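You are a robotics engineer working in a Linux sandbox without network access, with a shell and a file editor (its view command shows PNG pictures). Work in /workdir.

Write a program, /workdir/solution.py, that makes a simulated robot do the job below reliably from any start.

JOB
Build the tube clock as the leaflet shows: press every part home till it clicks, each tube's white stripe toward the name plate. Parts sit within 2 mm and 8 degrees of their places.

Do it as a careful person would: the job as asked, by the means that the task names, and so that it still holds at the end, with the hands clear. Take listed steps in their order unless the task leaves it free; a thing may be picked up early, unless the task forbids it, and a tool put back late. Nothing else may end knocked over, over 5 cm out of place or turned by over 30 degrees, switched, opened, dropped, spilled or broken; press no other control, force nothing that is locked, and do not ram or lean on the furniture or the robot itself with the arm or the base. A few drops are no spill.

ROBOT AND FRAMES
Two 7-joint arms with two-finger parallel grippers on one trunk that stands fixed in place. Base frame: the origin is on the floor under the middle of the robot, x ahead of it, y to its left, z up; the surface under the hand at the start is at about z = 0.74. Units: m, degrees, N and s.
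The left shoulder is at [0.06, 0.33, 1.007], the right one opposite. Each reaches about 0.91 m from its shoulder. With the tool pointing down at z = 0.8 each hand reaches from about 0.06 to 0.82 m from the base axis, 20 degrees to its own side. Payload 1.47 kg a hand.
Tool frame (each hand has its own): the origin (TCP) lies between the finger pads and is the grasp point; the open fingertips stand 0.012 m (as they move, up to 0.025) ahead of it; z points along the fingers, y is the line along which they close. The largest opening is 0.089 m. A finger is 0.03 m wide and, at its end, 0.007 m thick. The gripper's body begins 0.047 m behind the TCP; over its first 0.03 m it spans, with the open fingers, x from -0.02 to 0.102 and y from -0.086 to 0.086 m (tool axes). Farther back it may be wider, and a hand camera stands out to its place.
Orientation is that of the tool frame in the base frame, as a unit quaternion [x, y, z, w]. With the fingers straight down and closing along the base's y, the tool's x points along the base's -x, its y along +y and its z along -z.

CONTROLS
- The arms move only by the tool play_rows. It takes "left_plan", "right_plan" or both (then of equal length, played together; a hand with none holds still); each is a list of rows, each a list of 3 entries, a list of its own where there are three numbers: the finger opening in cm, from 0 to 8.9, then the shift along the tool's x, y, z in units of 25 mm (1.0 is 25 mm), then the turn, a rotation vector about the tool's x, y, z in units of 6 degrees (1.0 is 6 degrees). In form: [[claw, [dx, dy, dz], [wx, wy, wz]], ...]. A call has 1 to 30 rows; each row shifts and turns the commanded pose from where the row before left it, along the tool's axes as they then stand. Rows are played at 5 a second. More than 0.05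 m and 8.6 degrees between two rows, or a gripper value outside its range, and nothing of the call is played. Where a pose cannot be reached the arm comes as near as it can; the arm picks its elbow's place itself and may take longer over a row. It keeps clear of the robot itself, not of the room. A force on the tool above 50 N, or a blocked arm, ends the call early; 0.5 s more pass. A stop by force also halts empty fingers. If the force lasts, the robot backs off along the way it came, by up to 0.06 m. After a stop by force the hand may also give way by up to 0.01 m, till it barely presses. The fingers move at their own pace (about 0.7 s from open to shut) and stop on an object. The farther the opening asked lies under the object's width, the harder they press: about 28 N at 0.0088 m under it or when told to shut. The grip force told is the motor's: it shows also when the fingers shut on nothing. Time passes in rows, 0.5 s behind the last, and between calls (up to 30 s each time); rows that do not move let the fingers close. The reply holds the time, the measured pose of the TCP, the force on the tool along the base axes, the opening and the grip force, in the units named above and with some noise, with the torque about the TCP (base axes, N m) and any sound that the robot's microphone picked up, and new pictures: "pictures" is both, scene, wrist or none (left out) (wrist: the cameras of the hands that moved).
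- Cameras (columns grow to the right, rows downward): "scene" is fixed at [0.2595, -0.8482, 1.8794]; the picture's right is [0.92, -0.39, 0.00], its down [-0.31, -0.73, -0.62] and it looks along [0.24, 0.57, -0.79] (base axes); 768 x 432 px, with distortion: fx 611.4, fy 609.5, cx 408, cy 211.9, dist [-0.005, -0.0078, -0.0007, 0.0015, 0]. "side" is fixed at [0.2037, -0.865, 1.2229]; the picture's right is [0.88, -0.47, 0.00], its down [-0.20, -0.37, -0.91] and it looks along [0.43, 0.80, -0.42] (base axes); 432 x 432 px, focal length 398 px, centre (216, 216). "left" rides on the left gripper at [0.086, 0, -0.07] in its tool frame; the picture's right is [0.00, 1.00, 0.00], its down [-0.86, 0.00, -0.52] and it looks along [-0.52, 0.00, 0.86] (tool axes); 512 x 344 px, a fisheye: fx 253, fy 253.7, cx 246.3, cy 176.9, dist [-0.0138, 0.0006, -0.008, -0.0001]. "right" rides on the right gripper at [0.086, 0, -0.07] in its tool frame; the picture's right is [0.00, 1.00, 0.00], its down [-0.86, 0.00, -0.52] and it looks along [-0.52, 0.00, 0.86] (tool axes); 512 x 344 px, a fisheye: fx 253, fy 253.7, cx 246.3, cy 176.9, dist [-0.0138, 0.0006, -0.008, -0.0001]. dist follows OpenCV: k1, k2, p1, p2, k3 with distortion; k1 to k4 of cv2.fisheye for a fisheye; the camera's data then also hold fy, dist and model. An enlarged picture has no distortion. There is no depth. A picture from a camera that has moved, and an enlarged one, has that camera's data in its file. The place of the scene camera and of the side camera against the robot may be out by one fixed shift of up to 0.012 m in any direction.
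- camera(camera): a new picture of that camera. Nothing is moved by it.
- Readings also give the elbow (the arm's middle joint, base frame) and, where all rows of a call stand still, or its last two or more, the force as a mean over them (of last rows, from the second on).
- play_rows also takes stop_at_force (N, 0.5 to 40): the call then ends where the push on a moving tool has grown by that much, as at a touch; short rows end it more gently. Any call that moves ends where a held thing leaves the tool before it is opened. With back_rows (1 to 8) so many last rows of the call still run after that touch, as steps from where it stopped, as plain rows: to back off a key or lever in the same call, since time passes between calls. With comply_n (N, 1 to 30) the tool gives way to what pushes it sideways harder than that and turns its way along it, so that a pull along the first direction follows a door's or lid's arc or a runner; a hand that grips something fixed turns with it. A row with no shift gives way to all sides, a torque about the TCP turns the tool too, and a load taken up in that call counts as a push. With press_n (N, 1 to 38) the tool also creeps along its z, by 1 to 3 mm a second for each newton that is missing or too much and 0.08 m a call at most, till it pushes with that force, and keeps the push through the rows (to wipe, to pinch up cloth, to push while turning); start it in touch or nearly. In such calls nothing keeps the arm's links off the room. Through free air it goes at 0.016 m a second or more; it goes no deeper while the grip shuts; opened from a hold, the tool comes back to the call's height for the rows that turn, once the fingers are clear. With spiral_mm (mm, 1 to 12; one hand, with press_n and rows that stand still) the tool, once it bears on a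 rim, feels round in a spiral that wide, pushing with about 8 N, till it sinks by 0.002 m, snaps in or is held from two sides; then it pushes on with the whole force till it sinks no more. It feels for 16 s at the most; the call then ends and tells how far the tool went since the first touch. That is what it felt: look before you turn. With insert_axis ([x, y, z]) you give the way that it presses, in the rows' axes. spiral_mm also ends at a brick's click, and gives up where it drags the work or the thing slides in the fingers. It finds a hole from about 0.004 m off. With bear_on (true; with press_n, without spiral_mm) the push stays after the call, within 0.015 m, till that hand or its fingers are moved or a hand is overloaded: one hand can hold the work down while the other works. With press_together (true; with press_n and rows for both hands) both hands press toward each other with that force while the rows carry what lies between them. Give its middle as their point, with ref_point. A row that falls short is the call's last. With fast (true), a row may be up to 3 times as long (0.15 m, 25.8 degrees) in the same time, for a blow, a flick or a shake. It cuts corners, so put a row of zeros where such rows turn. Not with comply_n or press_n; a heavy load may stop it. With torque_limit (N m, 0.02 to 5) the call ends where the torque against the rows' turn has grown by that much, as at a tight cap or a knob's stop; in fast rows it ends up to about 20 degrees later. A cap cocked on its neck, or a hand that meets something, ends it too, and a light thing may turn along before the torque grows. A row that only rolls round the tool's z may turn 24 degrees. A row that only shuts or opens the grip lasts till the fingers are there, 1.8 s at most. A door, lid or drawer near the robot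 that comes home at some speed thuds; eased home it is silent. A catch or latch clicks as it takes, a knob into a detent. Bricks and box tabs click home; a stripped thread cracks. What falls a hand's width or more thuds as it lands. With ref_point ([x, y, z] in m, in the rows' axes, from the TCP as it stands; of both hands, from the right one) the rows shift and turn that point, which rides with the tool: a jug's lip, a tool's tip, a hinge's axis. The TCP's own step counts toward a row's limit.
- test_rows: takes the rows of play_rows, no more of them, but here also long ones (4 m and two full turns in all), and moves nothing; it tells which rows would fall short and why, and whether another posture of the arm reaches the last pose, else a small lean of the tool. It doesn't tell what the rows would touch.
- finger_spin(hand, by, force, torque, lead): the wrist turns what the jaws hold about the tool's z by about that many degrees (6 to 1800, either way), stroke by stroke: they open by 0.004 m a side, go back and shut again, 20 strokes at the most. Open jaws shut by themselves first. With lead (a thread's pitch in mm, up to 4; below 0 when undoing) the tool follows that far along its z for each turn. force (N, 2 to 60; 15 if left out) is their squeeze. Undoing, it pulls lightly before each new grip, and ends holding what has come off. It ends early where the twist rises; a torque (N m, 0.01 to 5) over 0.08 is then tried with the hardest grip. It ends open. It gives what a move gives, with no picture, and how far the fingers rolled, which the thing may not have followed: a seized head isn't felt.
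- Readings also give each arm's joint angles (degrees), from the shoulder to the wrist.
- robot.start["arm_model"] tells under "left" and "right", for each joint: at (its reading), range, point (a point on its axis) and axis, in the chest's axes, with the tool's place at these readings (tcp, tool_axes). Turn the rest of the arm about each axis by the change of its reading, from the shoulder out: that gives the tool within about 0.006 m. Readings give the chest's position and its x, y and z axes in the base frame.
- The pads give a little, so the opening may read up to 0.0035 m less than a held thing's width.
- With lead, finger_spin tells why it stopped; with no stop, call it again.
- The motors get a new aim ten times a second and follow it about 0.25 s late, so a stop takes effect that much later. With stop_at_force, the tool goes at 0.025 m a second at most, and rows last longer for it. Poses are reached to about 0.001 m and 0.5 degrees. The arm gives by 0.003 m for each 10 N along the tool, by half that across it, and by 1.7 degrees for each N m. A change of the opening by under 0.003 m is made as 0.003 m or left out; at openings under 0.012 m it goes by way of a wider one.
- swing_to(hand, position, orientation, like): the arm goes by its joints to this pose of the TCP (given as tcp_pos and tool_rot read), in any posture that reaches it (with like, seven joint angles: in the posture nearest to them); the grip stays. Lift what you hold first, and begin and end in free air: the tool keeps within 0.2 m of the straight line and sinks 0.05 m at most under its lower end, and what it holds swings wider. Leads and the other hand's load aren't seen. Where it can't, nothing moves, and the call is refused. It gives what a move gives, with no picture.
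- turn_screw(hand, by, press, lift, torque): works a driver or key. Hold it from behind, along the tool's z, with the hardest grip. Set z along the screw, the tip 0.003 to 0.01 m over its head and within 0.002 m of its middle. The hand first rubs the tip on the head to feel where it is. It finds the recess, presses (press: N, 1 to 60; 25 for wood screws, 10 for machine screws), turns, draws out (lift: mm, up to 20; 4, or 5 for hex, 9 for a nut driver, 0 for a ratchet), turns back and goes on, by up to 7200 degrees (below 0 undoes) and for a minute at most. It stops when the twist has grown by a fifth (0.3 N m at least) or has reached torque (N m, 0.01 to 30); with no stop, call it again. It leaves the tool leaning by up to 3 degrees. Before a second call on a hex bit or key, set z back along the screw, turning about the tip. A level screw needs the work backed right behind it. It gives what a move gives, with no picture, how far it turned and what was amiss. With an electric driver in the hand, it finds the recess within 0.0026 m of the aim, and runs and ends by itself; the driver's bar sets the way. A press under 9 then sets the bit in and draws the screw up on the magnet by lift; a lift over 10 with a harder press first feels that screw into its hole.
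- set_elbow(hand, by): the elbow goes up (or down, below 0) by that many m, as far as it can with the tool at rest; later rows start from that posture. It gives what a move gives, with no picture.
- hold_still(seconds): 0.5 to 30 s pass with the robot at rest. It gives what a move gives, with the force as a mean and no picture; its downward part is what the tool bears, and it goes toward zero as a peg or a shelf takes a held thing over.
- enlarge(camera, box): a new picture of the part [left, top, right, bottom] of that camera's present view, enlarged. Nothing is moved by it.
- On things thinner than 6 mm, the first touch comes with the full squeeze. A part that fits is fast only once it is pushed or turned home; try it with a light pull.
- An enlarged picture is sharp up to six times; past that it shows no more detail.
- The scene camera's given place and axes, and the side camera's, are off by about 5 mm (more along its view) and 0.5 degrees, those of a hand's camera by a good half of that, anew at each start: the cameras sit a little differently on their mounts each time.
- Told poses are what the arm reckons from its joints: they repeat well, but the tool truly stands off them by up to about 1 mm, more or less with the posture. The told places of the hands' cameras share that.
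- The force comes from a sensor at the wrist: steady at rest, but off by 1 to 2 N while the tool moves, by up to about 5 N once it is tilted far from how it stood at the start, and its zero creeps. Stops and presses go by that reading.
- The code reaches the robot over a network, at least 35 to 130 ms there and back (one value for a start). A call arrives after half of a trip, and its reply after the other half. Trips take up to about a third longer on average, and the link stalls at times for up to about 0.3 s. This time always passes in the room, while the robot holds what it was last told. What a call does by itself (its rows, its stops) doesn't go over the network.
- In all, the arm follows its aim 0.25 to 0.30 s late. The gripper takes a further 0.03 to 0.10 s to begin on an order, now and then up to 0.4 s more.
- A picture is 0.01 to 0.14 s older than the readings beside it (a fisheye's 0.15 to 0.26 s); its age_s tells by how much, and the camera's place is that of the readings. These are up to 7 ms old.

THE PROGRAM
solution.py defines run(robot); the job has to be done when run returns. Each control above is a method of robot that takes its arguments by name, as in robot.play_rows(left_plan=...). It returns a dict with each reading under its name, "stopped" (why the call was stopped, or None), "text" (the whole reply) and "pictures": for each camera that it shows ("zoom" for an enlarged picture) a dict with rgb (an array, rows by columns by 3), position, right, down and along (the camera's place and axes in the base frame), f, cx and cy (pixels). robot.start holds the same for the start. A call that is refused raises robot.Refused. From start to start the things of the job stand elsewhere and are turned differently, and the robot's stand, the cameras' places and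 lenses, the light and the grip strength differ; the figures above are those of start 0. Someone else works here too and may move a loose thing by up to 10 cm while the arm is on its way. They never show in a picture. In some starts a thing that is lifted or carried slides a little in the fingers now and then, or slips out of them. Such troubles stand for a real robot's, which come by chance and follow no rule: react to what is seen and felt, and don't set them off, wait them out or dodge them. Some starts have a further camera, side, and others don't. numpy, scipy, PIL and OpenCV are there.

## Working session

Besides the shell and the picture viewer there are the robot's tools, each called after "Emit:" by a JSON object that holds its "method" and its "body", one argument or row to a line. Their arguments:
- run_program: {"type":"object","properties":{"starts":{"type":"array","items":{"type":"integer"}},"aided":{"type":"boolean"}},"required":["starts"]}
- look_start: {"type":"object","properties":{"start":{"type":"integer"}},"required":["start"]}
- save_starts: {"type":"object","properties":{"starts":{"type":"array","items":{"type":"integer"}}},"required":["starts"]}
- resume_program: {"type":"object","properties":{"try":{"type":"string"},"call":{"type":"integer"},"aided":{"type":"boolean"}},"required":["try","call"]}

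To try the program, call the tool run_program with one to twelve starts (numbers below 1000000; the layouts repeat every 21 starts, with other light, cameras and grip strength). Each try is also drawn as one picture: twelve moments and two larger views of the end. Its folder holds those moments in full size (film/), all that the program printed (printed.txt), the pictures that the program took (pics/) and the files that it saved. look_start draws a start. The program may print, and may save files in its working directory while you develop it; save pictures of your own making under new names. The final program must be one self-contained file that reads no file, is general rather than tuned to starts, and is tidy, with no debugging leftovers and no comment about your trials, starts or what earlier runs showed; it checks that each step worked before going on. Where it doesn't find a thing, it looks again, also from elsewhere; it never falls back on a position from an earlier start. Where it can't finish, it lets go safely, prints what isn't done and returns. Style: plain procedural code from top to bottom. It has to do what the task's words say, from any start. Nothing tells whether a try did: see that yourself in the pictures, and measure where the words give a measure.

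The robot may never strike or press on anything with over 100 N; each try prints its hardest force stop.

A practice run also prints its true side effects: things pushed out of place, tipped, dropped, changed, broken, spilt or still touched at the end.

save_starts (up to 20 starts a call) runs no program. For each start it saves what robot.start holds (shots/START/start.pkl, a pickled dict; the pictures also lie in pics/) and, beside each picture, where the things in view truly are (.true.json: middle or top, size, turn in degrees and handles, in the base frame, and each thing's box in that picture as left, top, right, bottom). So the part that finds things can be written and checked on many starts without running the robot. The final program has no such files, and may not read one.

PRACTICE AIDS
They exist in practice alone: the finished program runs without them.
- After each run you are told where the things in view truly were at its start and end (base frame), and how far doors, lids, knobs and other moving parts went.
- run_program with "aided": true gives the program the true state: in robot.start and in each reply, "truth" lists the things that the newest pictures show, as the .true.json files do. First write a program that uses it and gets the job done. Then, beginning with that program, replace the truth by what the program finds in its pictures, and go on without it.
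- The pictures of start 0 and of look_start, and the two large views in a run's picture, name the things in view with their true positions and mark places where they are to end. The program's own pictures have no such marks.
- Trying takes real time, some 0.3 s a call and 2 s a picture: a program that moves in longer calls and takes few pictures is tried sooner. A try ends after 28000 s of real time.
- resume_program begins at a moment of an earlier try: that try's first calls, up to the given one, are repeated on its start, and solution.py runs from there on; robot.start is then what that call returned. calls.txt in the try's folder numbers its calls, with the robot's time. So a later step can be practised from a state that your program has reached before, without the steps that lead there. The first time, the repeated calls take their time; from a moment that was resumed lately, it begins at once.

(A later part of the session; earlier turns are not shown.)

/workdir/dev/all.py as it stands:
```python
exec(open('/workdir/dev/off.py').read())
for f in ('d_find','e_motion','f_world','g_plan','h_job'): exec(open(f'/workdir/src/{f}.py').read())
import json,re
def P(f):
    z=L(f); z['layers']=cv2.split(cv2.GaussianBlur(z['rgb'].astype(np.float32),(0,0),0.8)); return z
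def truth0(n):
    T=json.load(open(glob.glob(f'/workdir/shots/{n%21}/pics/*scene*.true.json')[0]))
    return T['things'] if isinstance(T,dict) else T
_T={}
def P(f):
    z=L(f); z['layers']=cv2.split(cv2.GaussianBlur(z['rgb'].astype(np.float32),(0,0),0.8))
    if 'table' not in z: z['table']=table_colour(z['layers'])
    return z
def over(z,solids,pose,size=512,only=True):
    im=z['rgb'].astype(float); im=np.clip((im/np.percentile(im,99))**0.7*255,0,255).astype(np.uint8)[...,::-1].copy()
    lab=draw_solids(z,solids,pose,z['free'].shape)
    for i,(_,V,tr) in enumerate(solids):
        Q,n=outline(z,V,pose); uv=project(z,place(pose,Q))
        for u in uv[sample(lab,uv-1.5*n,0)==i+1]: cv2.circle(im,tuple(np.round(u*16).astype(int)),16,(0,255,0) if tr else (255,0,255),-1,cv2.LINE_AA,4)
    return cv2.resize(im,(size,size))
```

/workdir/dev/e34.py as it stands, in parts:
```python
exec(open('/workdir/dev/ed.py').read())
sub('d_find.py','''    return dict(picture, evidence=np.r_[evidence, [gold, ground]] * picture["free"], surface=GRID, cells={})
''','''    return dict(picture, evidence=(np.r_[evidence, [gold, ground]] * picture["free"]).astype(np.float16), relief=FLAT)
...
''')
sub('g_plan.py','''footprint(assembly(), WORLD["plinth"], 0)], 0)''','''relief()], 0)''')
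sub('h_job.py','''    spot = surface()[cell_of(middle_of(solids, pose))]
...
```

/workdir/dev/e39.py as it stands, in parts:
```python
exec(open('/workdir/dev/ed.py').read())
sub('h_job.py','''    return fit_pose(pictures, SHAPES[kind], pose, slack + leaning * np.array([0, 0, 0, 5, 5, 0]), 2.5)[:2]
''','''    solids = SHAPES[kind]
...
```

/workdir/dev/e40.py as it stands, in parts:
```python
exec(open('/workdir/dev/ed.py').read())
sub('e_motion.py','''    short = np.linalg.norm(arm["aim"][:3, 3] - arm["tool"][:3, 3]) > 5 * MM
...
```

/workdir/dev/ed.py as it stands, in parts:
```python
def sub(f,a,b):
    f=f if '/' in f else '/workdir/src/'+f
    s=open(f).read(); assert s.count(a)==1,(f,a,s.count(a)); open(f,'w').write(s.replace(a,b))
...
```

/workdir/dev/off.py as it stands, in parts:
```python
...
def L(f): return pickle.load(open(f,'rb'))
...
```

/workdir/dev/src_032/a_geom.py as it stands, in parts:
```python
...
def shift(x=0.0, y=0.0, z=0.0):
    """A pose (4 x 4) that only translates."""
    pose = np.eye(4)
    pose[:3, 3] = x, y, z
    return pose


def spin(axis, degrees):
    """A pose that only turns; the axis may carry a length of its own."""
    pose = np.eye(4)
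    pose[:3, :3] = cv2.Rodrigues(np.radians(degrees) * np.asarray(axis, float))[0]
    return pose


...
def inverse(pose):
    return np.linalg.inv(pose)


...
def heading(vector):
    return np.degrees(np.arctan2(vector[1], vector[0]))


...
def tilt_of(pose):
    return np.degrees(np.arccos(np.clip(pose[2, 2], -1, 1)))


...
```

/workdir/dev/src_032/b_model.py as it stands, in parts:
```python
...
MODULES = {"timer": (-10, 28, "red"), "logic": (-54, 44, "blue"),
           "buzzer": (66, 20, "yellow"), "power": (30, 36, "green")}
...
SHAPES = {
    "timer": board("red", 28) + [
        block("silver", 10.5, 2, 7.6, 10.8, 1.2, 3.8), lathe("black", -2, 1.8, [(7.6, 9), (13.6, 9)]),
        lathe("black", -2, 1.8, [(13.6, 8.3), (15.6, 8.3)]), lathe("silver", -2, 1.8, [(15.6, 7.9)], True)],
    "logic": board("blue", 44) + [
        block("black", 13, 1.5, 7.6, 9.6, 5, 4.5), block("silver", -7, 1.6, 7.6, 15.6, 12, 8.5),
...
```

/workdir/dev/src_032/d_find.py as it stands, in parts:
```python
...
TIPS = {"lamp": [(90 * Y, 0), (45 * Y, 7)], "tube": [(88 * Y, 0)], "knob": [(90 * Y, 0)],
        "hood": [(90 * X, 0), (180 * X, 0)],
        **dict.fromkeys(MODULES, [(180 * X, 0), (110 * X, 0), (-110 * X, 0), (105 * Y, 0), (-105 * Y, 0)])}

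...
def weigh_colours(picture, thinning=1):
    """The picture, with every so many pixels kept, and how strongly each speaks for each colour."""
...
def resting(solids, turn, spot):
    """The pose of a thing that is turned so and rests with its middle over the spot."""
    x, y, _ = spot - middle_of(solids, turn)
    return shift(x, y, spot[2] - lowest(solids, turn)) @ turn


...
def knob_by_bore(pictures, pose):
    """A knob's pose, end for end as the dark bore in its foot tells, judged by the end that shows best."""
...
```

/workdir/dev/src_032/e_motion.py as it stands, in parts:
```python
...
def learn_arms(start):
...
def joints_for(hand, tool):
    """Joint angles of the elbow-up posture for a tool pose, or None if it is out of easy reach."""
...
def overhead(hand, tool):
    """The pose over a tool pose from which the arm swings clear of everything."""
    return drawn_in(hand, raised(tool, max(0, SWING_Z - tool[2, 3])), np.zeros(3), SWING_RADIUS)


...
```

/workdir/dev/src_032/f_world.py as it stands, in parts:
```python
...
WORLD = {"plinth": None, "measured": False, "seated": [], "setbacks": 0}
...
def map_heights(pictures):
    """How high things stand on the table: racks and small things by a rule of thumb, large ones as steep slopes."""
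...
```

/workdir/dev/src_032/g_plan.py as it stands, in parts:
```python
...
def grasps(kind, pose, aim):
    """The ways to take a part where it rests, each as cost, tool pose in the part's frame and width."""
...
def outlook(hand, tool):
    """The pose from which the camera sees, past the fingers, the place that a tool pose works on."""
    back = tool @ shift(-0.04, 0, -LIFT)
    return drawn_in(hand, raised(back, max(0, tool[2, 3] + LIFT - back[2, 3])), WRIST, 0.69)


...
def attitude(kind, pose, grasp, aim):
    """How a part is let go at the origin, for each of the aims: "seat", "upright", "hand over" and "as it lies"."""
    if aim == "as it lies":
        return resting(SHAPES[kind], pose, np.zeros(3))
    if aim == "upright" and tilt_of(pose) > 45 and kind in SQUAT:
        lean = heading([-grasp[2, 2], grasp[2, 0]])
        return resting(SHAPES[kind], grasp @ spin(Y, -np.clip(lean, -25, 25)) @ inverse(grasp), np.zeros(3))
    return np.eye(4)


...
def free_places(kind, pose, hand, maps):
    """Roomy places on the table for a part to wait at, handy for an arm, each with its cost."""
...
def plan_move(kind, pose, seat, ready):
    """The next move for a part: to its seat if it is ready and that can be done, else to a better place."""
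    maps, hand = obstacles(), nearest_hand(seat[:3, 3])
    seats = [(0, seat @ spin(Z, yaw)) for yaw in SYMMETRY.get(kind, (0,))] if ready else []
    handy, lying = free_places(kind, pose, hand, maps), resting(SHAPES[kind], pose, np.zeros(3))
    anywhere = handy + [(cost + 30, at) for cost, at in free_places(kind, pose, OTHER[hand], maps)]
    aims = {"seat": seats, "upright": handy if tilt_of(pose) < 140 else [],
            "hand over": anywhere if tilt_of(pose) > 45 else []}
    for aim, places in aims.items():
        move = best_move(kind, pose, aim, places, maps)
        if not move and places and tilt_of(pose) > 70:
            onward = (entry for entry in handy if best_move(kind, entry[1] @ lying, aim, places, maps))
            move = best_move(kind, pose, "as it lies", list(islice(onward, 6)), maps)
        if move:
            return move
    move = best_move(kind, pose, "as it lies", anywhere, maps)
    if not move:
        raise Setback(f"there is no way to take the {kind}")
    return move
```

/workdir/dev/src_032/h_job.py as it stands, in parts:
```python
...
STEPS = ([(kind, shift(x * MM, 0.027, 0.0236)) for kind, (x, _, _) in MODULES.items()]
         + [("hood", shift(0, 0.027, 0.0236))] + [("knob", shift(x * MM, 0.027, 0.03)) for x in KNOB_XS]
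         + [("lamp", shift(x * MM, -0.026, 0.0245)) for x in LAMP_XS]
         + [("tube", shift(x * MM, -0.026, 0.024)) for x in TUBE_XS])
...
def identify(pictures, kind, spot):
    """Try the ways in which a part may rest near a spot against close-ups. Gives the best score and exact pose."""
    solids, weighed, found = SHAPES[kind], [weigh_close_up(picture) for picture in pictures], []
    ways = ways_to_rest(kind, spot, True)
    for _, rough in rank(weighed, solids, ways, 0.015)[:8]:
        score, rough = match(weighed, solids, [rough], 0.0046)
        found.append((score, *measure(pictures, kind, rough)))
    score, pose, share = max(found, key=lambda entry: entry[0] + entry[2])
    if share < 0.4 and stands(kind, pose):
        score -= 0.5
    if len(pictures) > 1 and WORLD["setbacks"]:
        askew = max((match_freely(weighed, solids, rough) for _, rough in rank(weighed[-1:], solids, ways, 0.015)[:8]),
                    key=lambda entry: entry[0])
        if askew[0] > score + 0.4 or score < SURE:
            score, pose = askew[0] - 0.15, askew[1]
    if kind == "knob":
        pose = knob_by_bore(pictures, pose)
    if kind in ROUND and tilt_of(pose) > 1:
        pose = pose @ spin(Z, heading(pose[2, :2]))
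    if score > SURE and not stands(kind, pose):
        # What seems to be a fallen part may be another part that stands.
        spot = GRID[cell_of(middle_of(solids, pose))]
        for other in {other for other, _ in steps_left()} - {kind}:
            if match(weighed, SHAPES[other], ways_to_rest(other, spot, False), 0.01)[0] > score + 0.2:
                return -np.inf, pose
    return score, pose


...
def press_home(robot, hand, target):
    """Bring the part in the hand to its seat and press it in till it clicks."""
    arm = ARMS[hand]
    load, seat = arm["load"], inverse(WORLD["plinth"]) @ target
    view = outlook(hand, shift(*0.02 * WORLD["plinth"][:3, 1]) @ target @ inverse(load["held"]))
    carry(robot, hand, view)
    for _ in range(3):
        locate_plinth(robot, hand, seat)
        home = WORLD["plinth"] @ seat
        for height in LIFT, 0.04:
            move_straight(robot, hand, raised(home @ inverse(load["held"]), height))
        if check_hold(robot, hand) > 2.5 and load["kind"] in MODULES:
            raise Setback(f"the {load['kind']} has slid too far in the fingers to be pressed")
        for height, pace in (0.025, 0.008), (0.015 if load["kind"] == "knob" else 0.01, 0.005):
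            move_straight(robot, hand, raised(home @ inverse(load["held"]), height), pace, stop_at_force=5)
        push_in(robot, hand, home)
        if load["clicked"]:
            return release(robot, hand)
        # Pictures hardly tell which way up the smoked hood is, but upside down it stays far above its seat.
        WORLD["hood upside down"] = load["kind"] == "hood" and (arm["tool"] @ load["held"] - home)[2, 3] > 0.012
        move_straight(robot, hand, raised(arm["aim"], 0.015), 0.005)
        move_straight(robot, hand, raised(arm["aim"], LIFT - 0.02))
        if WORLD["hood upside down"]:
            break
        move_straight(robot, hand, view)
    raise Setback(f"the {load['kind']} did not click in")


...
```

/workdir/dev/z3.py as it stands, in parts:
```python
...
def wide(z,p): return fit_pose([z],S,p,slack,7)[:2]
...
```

```bash
cd /workdir; cat > dev/z9.py <<'EOF'
exec(open('/workdir/dev/all.py').read())
d='/workdir/runs/032_start77'
learn_arms(pickle.load(open('/workdir/shots/14/start.pkl','rb')))
z=L(glob.glob(d+'/116_*')[0]); WORLD.update(plinth=z['plinth'],seated=z['seated'],setbacks=1)
ws=[f for f in sorted(glob.glob(d+'/*wide.pkl')) if int(f.split('/')[-1][:3])<116][-8:]
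map_heights([weigh_colours(P(f)) for f in ws]); WORLD['finds']={}
import time
print(WORLD['plinth'][:3,3])
for kind in MODULES:
    for t in (127*X,122*X,114*X,-100*X,-110*X,105*Y,115*Y,-105*Y,-115*Y,126*Y,180*X):
        p=resting(SHAPES[kind],spin(Z,40)@spin(t,1),np.array([0.45,0.3,0.74]))
        t0=time.time()
        try:
            m=plan_move(kind,p,WORLD['plinth']@[s for k,s in STEPS if k==kind][0],False); r='%s %s tilt %.0f slant %.0f'%(m['aim'],m['hand'],tilt_of(m['target']),180-tilt_of(p@m['grasp']))
        except Setback as e: r=str(e)
        print(kind,t,[(aim,len(grasps(kind,p,aim))) for aim in ('upright','hand over')],r,'%.1fs'%(time.time()-t0),flush=True)
EOF
timeout 550 python3 dev/z9.py
```

```text
[ 0.46 -0.03  0.74]
timer [127.   0.   0.] [('upright', 0), ('hand over', 0)] as it lies left tilt 127 slant 0 2.5s
timer [122.   0.   0.] [('upright', 0), ('hand over', 0)] as it lies left tilt 122 slant 0 2.3s
timer [114.   0.   0.] [('upright', 6), ('hand over', 0)] upright left tilt 25 slant 34 0.2s
timer [-100.   -0.   -0.] [('upright', 14), ('hand over', 0)] upright left tilt 25 slant 15 0.2s
timer [-110.   -0.   -0.] [('upright', 10), ('hand over', 0)] upright left tilt 25 slant 25 0.2s
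timer [  0. 105.   0.] [('upright', 18), ('hand over', 4)] upright left tilt 25 slant 35 0.3s
timer [  0. 115.   0.] [('upright', 10), ('hand over', 10)] upright left tilt 25 slant 35 0.3s
timer [  -0. -105.   -0.] [('upright', 18), ('hand over', 4)] upright right tilt 25 slant 25 0.4s
timer [  -0. -115.   -0.] [('upright', 10), ('hand over', 10)] upright right tilt 25 slant 35 0.3s
timer [  0. 126.   0.] [('upright', 4), ('hand over', 18)] upright left tilt 25 slant 41 0.3s
timer [180.   0.   0.] [('upright', 0), ('hand over', 46)] hand over left tilt 0 slant 5 0.5s
logic [127.   0.   0.] [('upright', 0), ('hand over', 0)] as it lies left tilt 127 slant 0 2.2s
logic [122.   0.   0.] [('upright', 0), ('hand over', 0)] as it lies left tilt 122 slant 0 2.2s
logic [114.   0.   0.] [('upright', 6), ('hand over', 0)] upright left tilt 25 slant 34 0.2s
logic [-100.   -0.   -0.] [('upright', 14), ('hand over', 0)] upright left tilt 25 slant 15 0.2s
logic [-110.   -0.   -0.] [('upright', 10), ('hand over', 0)] upright left tilt 25 slant 30 0.2s
logic [  0. 105.   0.] [('upright', 40), ('hand over', 14)] upright left tilt 25 slant 20 0.3s
logic [  0. 115.   0.] [('upright', 30), ('hand over', 20)] upright left tilt 25 slant 35 0.3s
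logic [  -0. -105.   -0.] [('upright', 28), ('hand over', 14)] upright right tilt 25 slant 20 0.4s
logic [  -0. -115.   -0.] [('upright', 16), ('hand over', 20)] upright right tilt 25 slant 35 0.4s
logic [  0. 126.   0.] [('upright', 14), ('hand over', 24)] upright left tilt 25 slant 41 0.3s
logic [180.   0.   0.] [('upright', 0), ('hand over', 46)] hand over left tilt 0 slant 0 0.4s
buzzer [127.   0.   0.] [('upright', 0), ('hand over', 0)] as it lies left tilt 127 slant 0 3.2s
buzzer [122.   0.   0.] [('upright', 0), ('hand over', 0)] as it lies left tilt 122 slant 0 3.7s
buzzer [114.   0.   0.] [('upright', 6), ('hand over', 0)] upright left tilt 25 slant 34 0.3s
buzzer [-100.   -0.   -0.] [('upright', 14), ('hand over', 0)] upright left tilt 25 slant 15 0.3s
buzzer [-110.   -0.   -0.] [('upright', 12), ('hand over', 0)] upright left tilt 25 slant 30 0.5s
buzzer [  0. 105.   0.] [('upright', 10), ('hand over', 2)] upright left tilt 25 slant 20 0.5s
buzzer [  0. 115.   0.] [('upright', 4), ('hand over', 6)] upright left tilt 25 slant 35 0.5s
buzzer [  -0. -105.   -0.] [('upright', 10), ('hand over', 2)] upright right tilt 25 slant 20 0.9s
buzzer [  -0. -115.   -0.] [('upright', 4), ('hand over', 6)] upright right tilt 25 slant 35 0.8s
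buzzer [  0. 126.   0.] [('upright', 0), ('hand over', 18)] hand over right tilt 0 slant 24 5.5s
buzzer [180.   0.   0.] [('upright', 0), ('hand over', 46)] hand over left tilt 0 slant 0 0.6s
power [127.   0.   0.] [('upright', 0), ('hand over', 0)] as it lies left tilt 127 slant 0 2.6s
power [122.   0.   0.] [('upright', 2), ('hand over', 0)] as it lies left tilt 122 slant 32 2.1s
power [114.   0.   0.] [('upright', 6), ('hand over', 0)] upright left tilt 25 slant 34 0.2s
power [-100.   -0.   -0.] [('upright', 14), ('hand over', 0)] upright left tilt 25 slant 15 0.2s
power [-110.   -0.   -0.] [('upright', 12), ('hand over', 0)] upright left tilt 25 slant 25 0.2s
power [  0. 105.   0.] [('upright', 40), ('hand over', 8)] upright left tilt 25 slant 40 0.4s
power [  0. 115.   0.] [('upright', 26), ('hand over', 20)] upright left tilt 25 slant 30 0.3s
power [  -0. -105.   -0.] [('upright', 22), ('hand over', 8)] upright right tilt 25 slant 25 0.5s
power [  -0. -115.   -0.] [('upright', 16), ('hand over', 20)] upright right tilt 25 slant 40 0.4s
power [  0. 126.   0.] [('upright', 16), ('hand over', 24)] upright left tilt 25 slant 41 0.3s
power [180.   0.   0.] [('upright', 0), ('hand over', 46)] hand over left tilt 0 slant 0 0.3s
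```

```bash
cd /workdir; cat > dev/e41.py <<'EOF'
exec(open('/workdir/dev/ed.py').read())
sub('g_plan.py','''    if aim == "as it lies":
        return resting(SHAPES[kind], pose, np.zeros(3))
''','''    if aim == "as it lies":
        # A module that has rolled far over is laid on its head, where its pins can be taken.
        if kind in MODULES and 112 < tilt_of(pose) < 179:
            pose = spin(spin(Z, heading(pose[:3, 2]))[:3, 1], 180 - tilt_of(pose)) @ pose
        return resting(SHAPES[kind], pose, np.zeros(3))
''')
sub('g_plan.py','''free_places(kind, pose, hand, maps), resting(SHAPES[kind], pose, np.zeros(3))''','''free_places(kind, pose, hand, maps), attitude(kind, pose, None, "as it lies")''')
sub('d_find.py','''        "hood": [(90 * X, 0), (180 * X, 0)],
        **dict.fromkeys(MODULES, [(180 * X, 0), (110 * X, 0), (-110 * X, 0), (105 * Y, 0), (-105 * Y, 0)])}''','''        "hood": [(90 * X, 0)],
        **dict.fromkeys(MODULES, [(180 * X, 0), (120 * X, 0), (-100 * X, 0), (108 * Y, 0), (-108 * Y, 0)])}''')
sub('h_job.py','''    view = outlook(hand, shift(*0.02 * WORLD["plinth"][:3, 1]) @ target @ inverse(load["held"]))
''','''    view = outlook(hand, shift(*0.02 * WORLD["plinth"][:3, 1]) @ target @ inverse(load["held"]))
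    if joints_for(hand, view) is None or joints_for(hand, overhead(hand, view)) is None:
        view = outlook(hand, target @ load["grasp"])
''')
sub('h_job.py','''    if kind == "knob":
        pose = knob_by_bore(pictures, pose)
''','''    if kind == "knob":
        pose = knob_by_bore(pictures, pose)
    if kind == "hood" and tilt_of(pose) > 135:
        pose = pose @ shift(z=0.0263) @ spin(X, 180)
''')
EOF
python3 dev/e41.py; sed -i 's/for t in (127\*X,122\*X,114\*X,-100\*X,-110\*X,105\*Y,115\*Y,-105\*Y,-115\*Y,126\*Y,180\*X)/for t in (135*X,127*X,120*X,-120*X,-100*X,108*Y,-108*Y,150*X)/' dev/z9.py; timeout 550 python3 dev/z9.py; grep -n "hood" src/d_find.py src/h_job.py src/g_plan.py | head -50
```

```text
[ 0.46 -0.03  0.74]
timer [135.   0.   0.] [('upright', 0), ('hand over', 0)] as it lies left tilt 180 slant 20 6.9s
timer [127.   0.   0.] [('upright', 0), ('hand over', 0)] as it lies left tilt 180 slant 20 6.9s
timer [120.   0.   0.] [('upright', 2), ('hand over', 0)] as it lies left tilt 180 slant 40 6.6s
timer [-120.   -0.   -0.] [('upright', 6), ('hand over', 0)] upright left tilt 25 slant 40 0.2s
timer [-100.   -0.   -0.] [('upright', 14), ('hand over', 0)] upright left tilt 25 slant 15 0.3s
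timer [  0. 108.   0.] [('upright', 16), ('hand over', 6)] upright left tilt 25 slant 33 0.3s
timer [  -0. -108.   -0.] [('upright', 16), ('hand over', 6)] upright right tilt 25 slant 33 0.4s
timer [150.   0.   0.] [('upright', 0), ('hand over', 18)] hand over left tilt 0 slant 31 0.5s
logic [135.   0.   0.] [('upright', 0), ('hand over', 0)] as it lies left tilt 180 slant 20 8.2s
logic [127.   0.   0.] [('upright', 0), ('hand over', 0)] as it lies left tilt 180 slant 40 9.7s
logic [120.   0.   0.] [('upright', 2), ('hand over', 0)] as it lies left tilt 180 slant 20 7.1s
logic [-120.   -0.   -0.] [('upright', 6), ('hand over', 0)] upright left tilt 25 slant 40 0.2s
logic [-100.   -0.   -0.] [('upright', 14), ('hand over', 0)] upright left tilt 25 slant 15 0.2s
logic [  0. 108.   0.] [('upright', 34), ('hand over', 18)] upright left tilt 25 slant 48 0.3s
logic [  -0. -108.   -0.] [('upright', 22), ('hand over', 18)] upright right tilt 25 slant 28 0.4s
logic [150.   0.   0.] [('upright', 0), ('hand over', 18)] hand over left tilt 0 slant 31 0.5s
buzzer [135.   0.   0.] [('upright', 0), ('hand over', 0)] as it lies left tilt 180 slant 20 6.9s
buzzer [127.   0.   0.] [('upright', 0), ('hand over', 0)] as it lies left tilt 180 slant 40 7.2s
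buzzer [120.   0.   0.] [('upright', 2), ('hand over', 0)] as it lies left tilt 180 slant 20 8.7s
buzzer [-120.   -0.   -0.] [('upright', 6), ('hand over', 0)] upright left tilt 25 slant 40 0.4s
buzzer [-100.   -0.   -0.] [('upright', 14), ('hand over', 0)] upright left tilt 25 slant 15 0.4s
buzzer [  0. 108.   0.] [('upright', 6), ('hand over', 2)] upright left tilt 25 slant 28 0.6s
buzzer [  -0. -108.   -0.] [('upright', 6), ('hand over', 2)] upright right tilt 25 slant 23 0.8s
buzzer [150.   0.   0.] [('upright', 0), ('hand over', 26)] hand over left tilt 0 slant 31 1.6s
power [135.   0.   0.] [('upright', 0), ('hand over', 0)] as it lies left tilt 180 slant 20 13.6s
power [127.   0.   0.] [('upright', 0), ('hand over', 0)] as it lies left tilt 180 slant 0 14.2s
power [120.   0.   0.] [('upright', 2), ('hand over', 0)] as it lies left tilt 180 slant 0 8.5s
power [-120.   -0.   -0.] [('upright', 8), ('hand over', 0)] upright left tilt 25 slant 40 0.2s
power [-100.   -0.   -0.] [('upright', 14), ('hand over', 0)] upright left tilt 25 slant 15 0.2s
power [  0. 108.   0.] [('upright', 30), ('hand over', 10)] upright left tilt 25 slant 38 0.4s
power [  -0. -108.   -0.] [('upright', 18), ('hand over', 10)] upright right tilt 25 slant 28 0.6s
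power [150.   0.   0.] [('upright', 0), ('hand over', 42)] hand over left tilt 0 slant 33 0.9s
src/d_find.py:21:        "power": {"green": 8, "yellow": 17}, "hood": {"smoke": 26}, "knob": {"brass": 14},
src/d_find.py:26:        "hood": [(90 * X, 0)],
src/d_find.py:189:    radius = {"plinth": 0.06, "hood": 0.05}.get(kind, 0.015)
src/h_job.py:4:         + [("hood", shift(0, 0.027, 0.0236))] + [("knob", shift(x * MM, 0.027, 0.03)) for x in KNOB_XS]
src/h_job.py:10:# a round component can twist, and the hood only sinks, since pressing levels it.
src/h_job.py:11:SLIDES = {"timer": (0.7, 0.3, 4, 0.3, 4, 8), "buzzer": (0.7, 0.3, 4, 0.3, 4, 8), "hood": (0.1, 0.3, 4, 0.1, 0.1, 0.3)}
src/h_job.py:24:    if kind == "hood" and stands(kind, pose):
src/h_job.py:25:        # Colours tell the hood's place only roughly, so the edges of its top are sought from further off first.
src/h_job.py:57:    if kind == "hood" and tilt_of(pose) > 135:
src/h_job.py:279:        # How the hood hangs in the fingers is less well known than for the other parts.
src/h_job.py:280:        if load["clicked"] or not (entered() or load["kind"] == "hood" and entered(8 * MM)):
src/h_job.py:309:        # Pictures hardly tell which way up the smoked hood is, but upside down it stays far above its seat.
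src/h_job.py:310:        WORLD["hood upside down"] = load["kind"] == "hood" and (arm["tool"] @ load["held"] - home)[2, 3] > 0.012
src/h_job.py:313:        if WORLD["hood upside down"]:
src/h_job.py:324:    if WORLD.pop("hood upside down", False) and stands(kind, pose):
src/g_plan.py:9:SYMMETRY = {"hood": (0, 180), "knob": ALL_ROUND, "lamp": ALL_ROUND}
src/g_plan.py:34:    "hood": [grip((0, 0, 4), (0, 0, 26), 40, (0, 180), floor=4, lean=10)],
src/g_plan.py:47:    "hood": [grip((x, 0, 2), (x, 0, 26), 40, (0, 180), floor=-99) for x in (-50, 50)]
```

```bash
cd /workdir; python3 - <<'EOF'
s=open('src/a_geom.py').read()
if not s.startswith('"""'):
    s='''"""Build the tube clock: four modules, the hood, two knobs, two lamps and six tubes, in the leaflet's order.

The hand cameras survey the table and measure the plinth. Each part is then found, measured from near by, taken,
carried to its seat and pressed in till it clicks. Whatever goes wrong is a setback: the hands put down what
they hold, the table is surveyed afresh and the work goes on from the part that is next.
"""
'''+s
    open('src/a_geom.py','w').write(s)
EOF
dev/build.sh; awk 'length>120{print FILENAME": "FNR}' solution.py; grep -n "open(\|pickle\|truth\|print(" solution.py; python3 -c "import solution"
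```

```text
1544 solution.py
787:def footprint(solids, pose, margin):
798:    return footprint(assembly(), WORLD["plinth"], 0)
815:    bare[footprint(SHAPES["plinth"], WORLD["plinth"], 0.014) > 0] = 1
826:    WORLD["loose"] = np.maximum(WORLD["loose"], footprint(SHAPES[kind], pose, 0.002))
831:    under = footprint(SHAPES[kind], pose, 0.006)
908:    troubled, off_plinth = WORLD["setbacks"] > 0, footprint(SHAPES["plinth"], WORLD["plinth"], 0.004) == 0
1535:            print("Setback:", trouble)
1543:            print("Setback:", trouble)
1544:    print("Not done: " + ", ".join(kind for kind, _ in steps_left()) if steps_left() else "The clock is built.")
```

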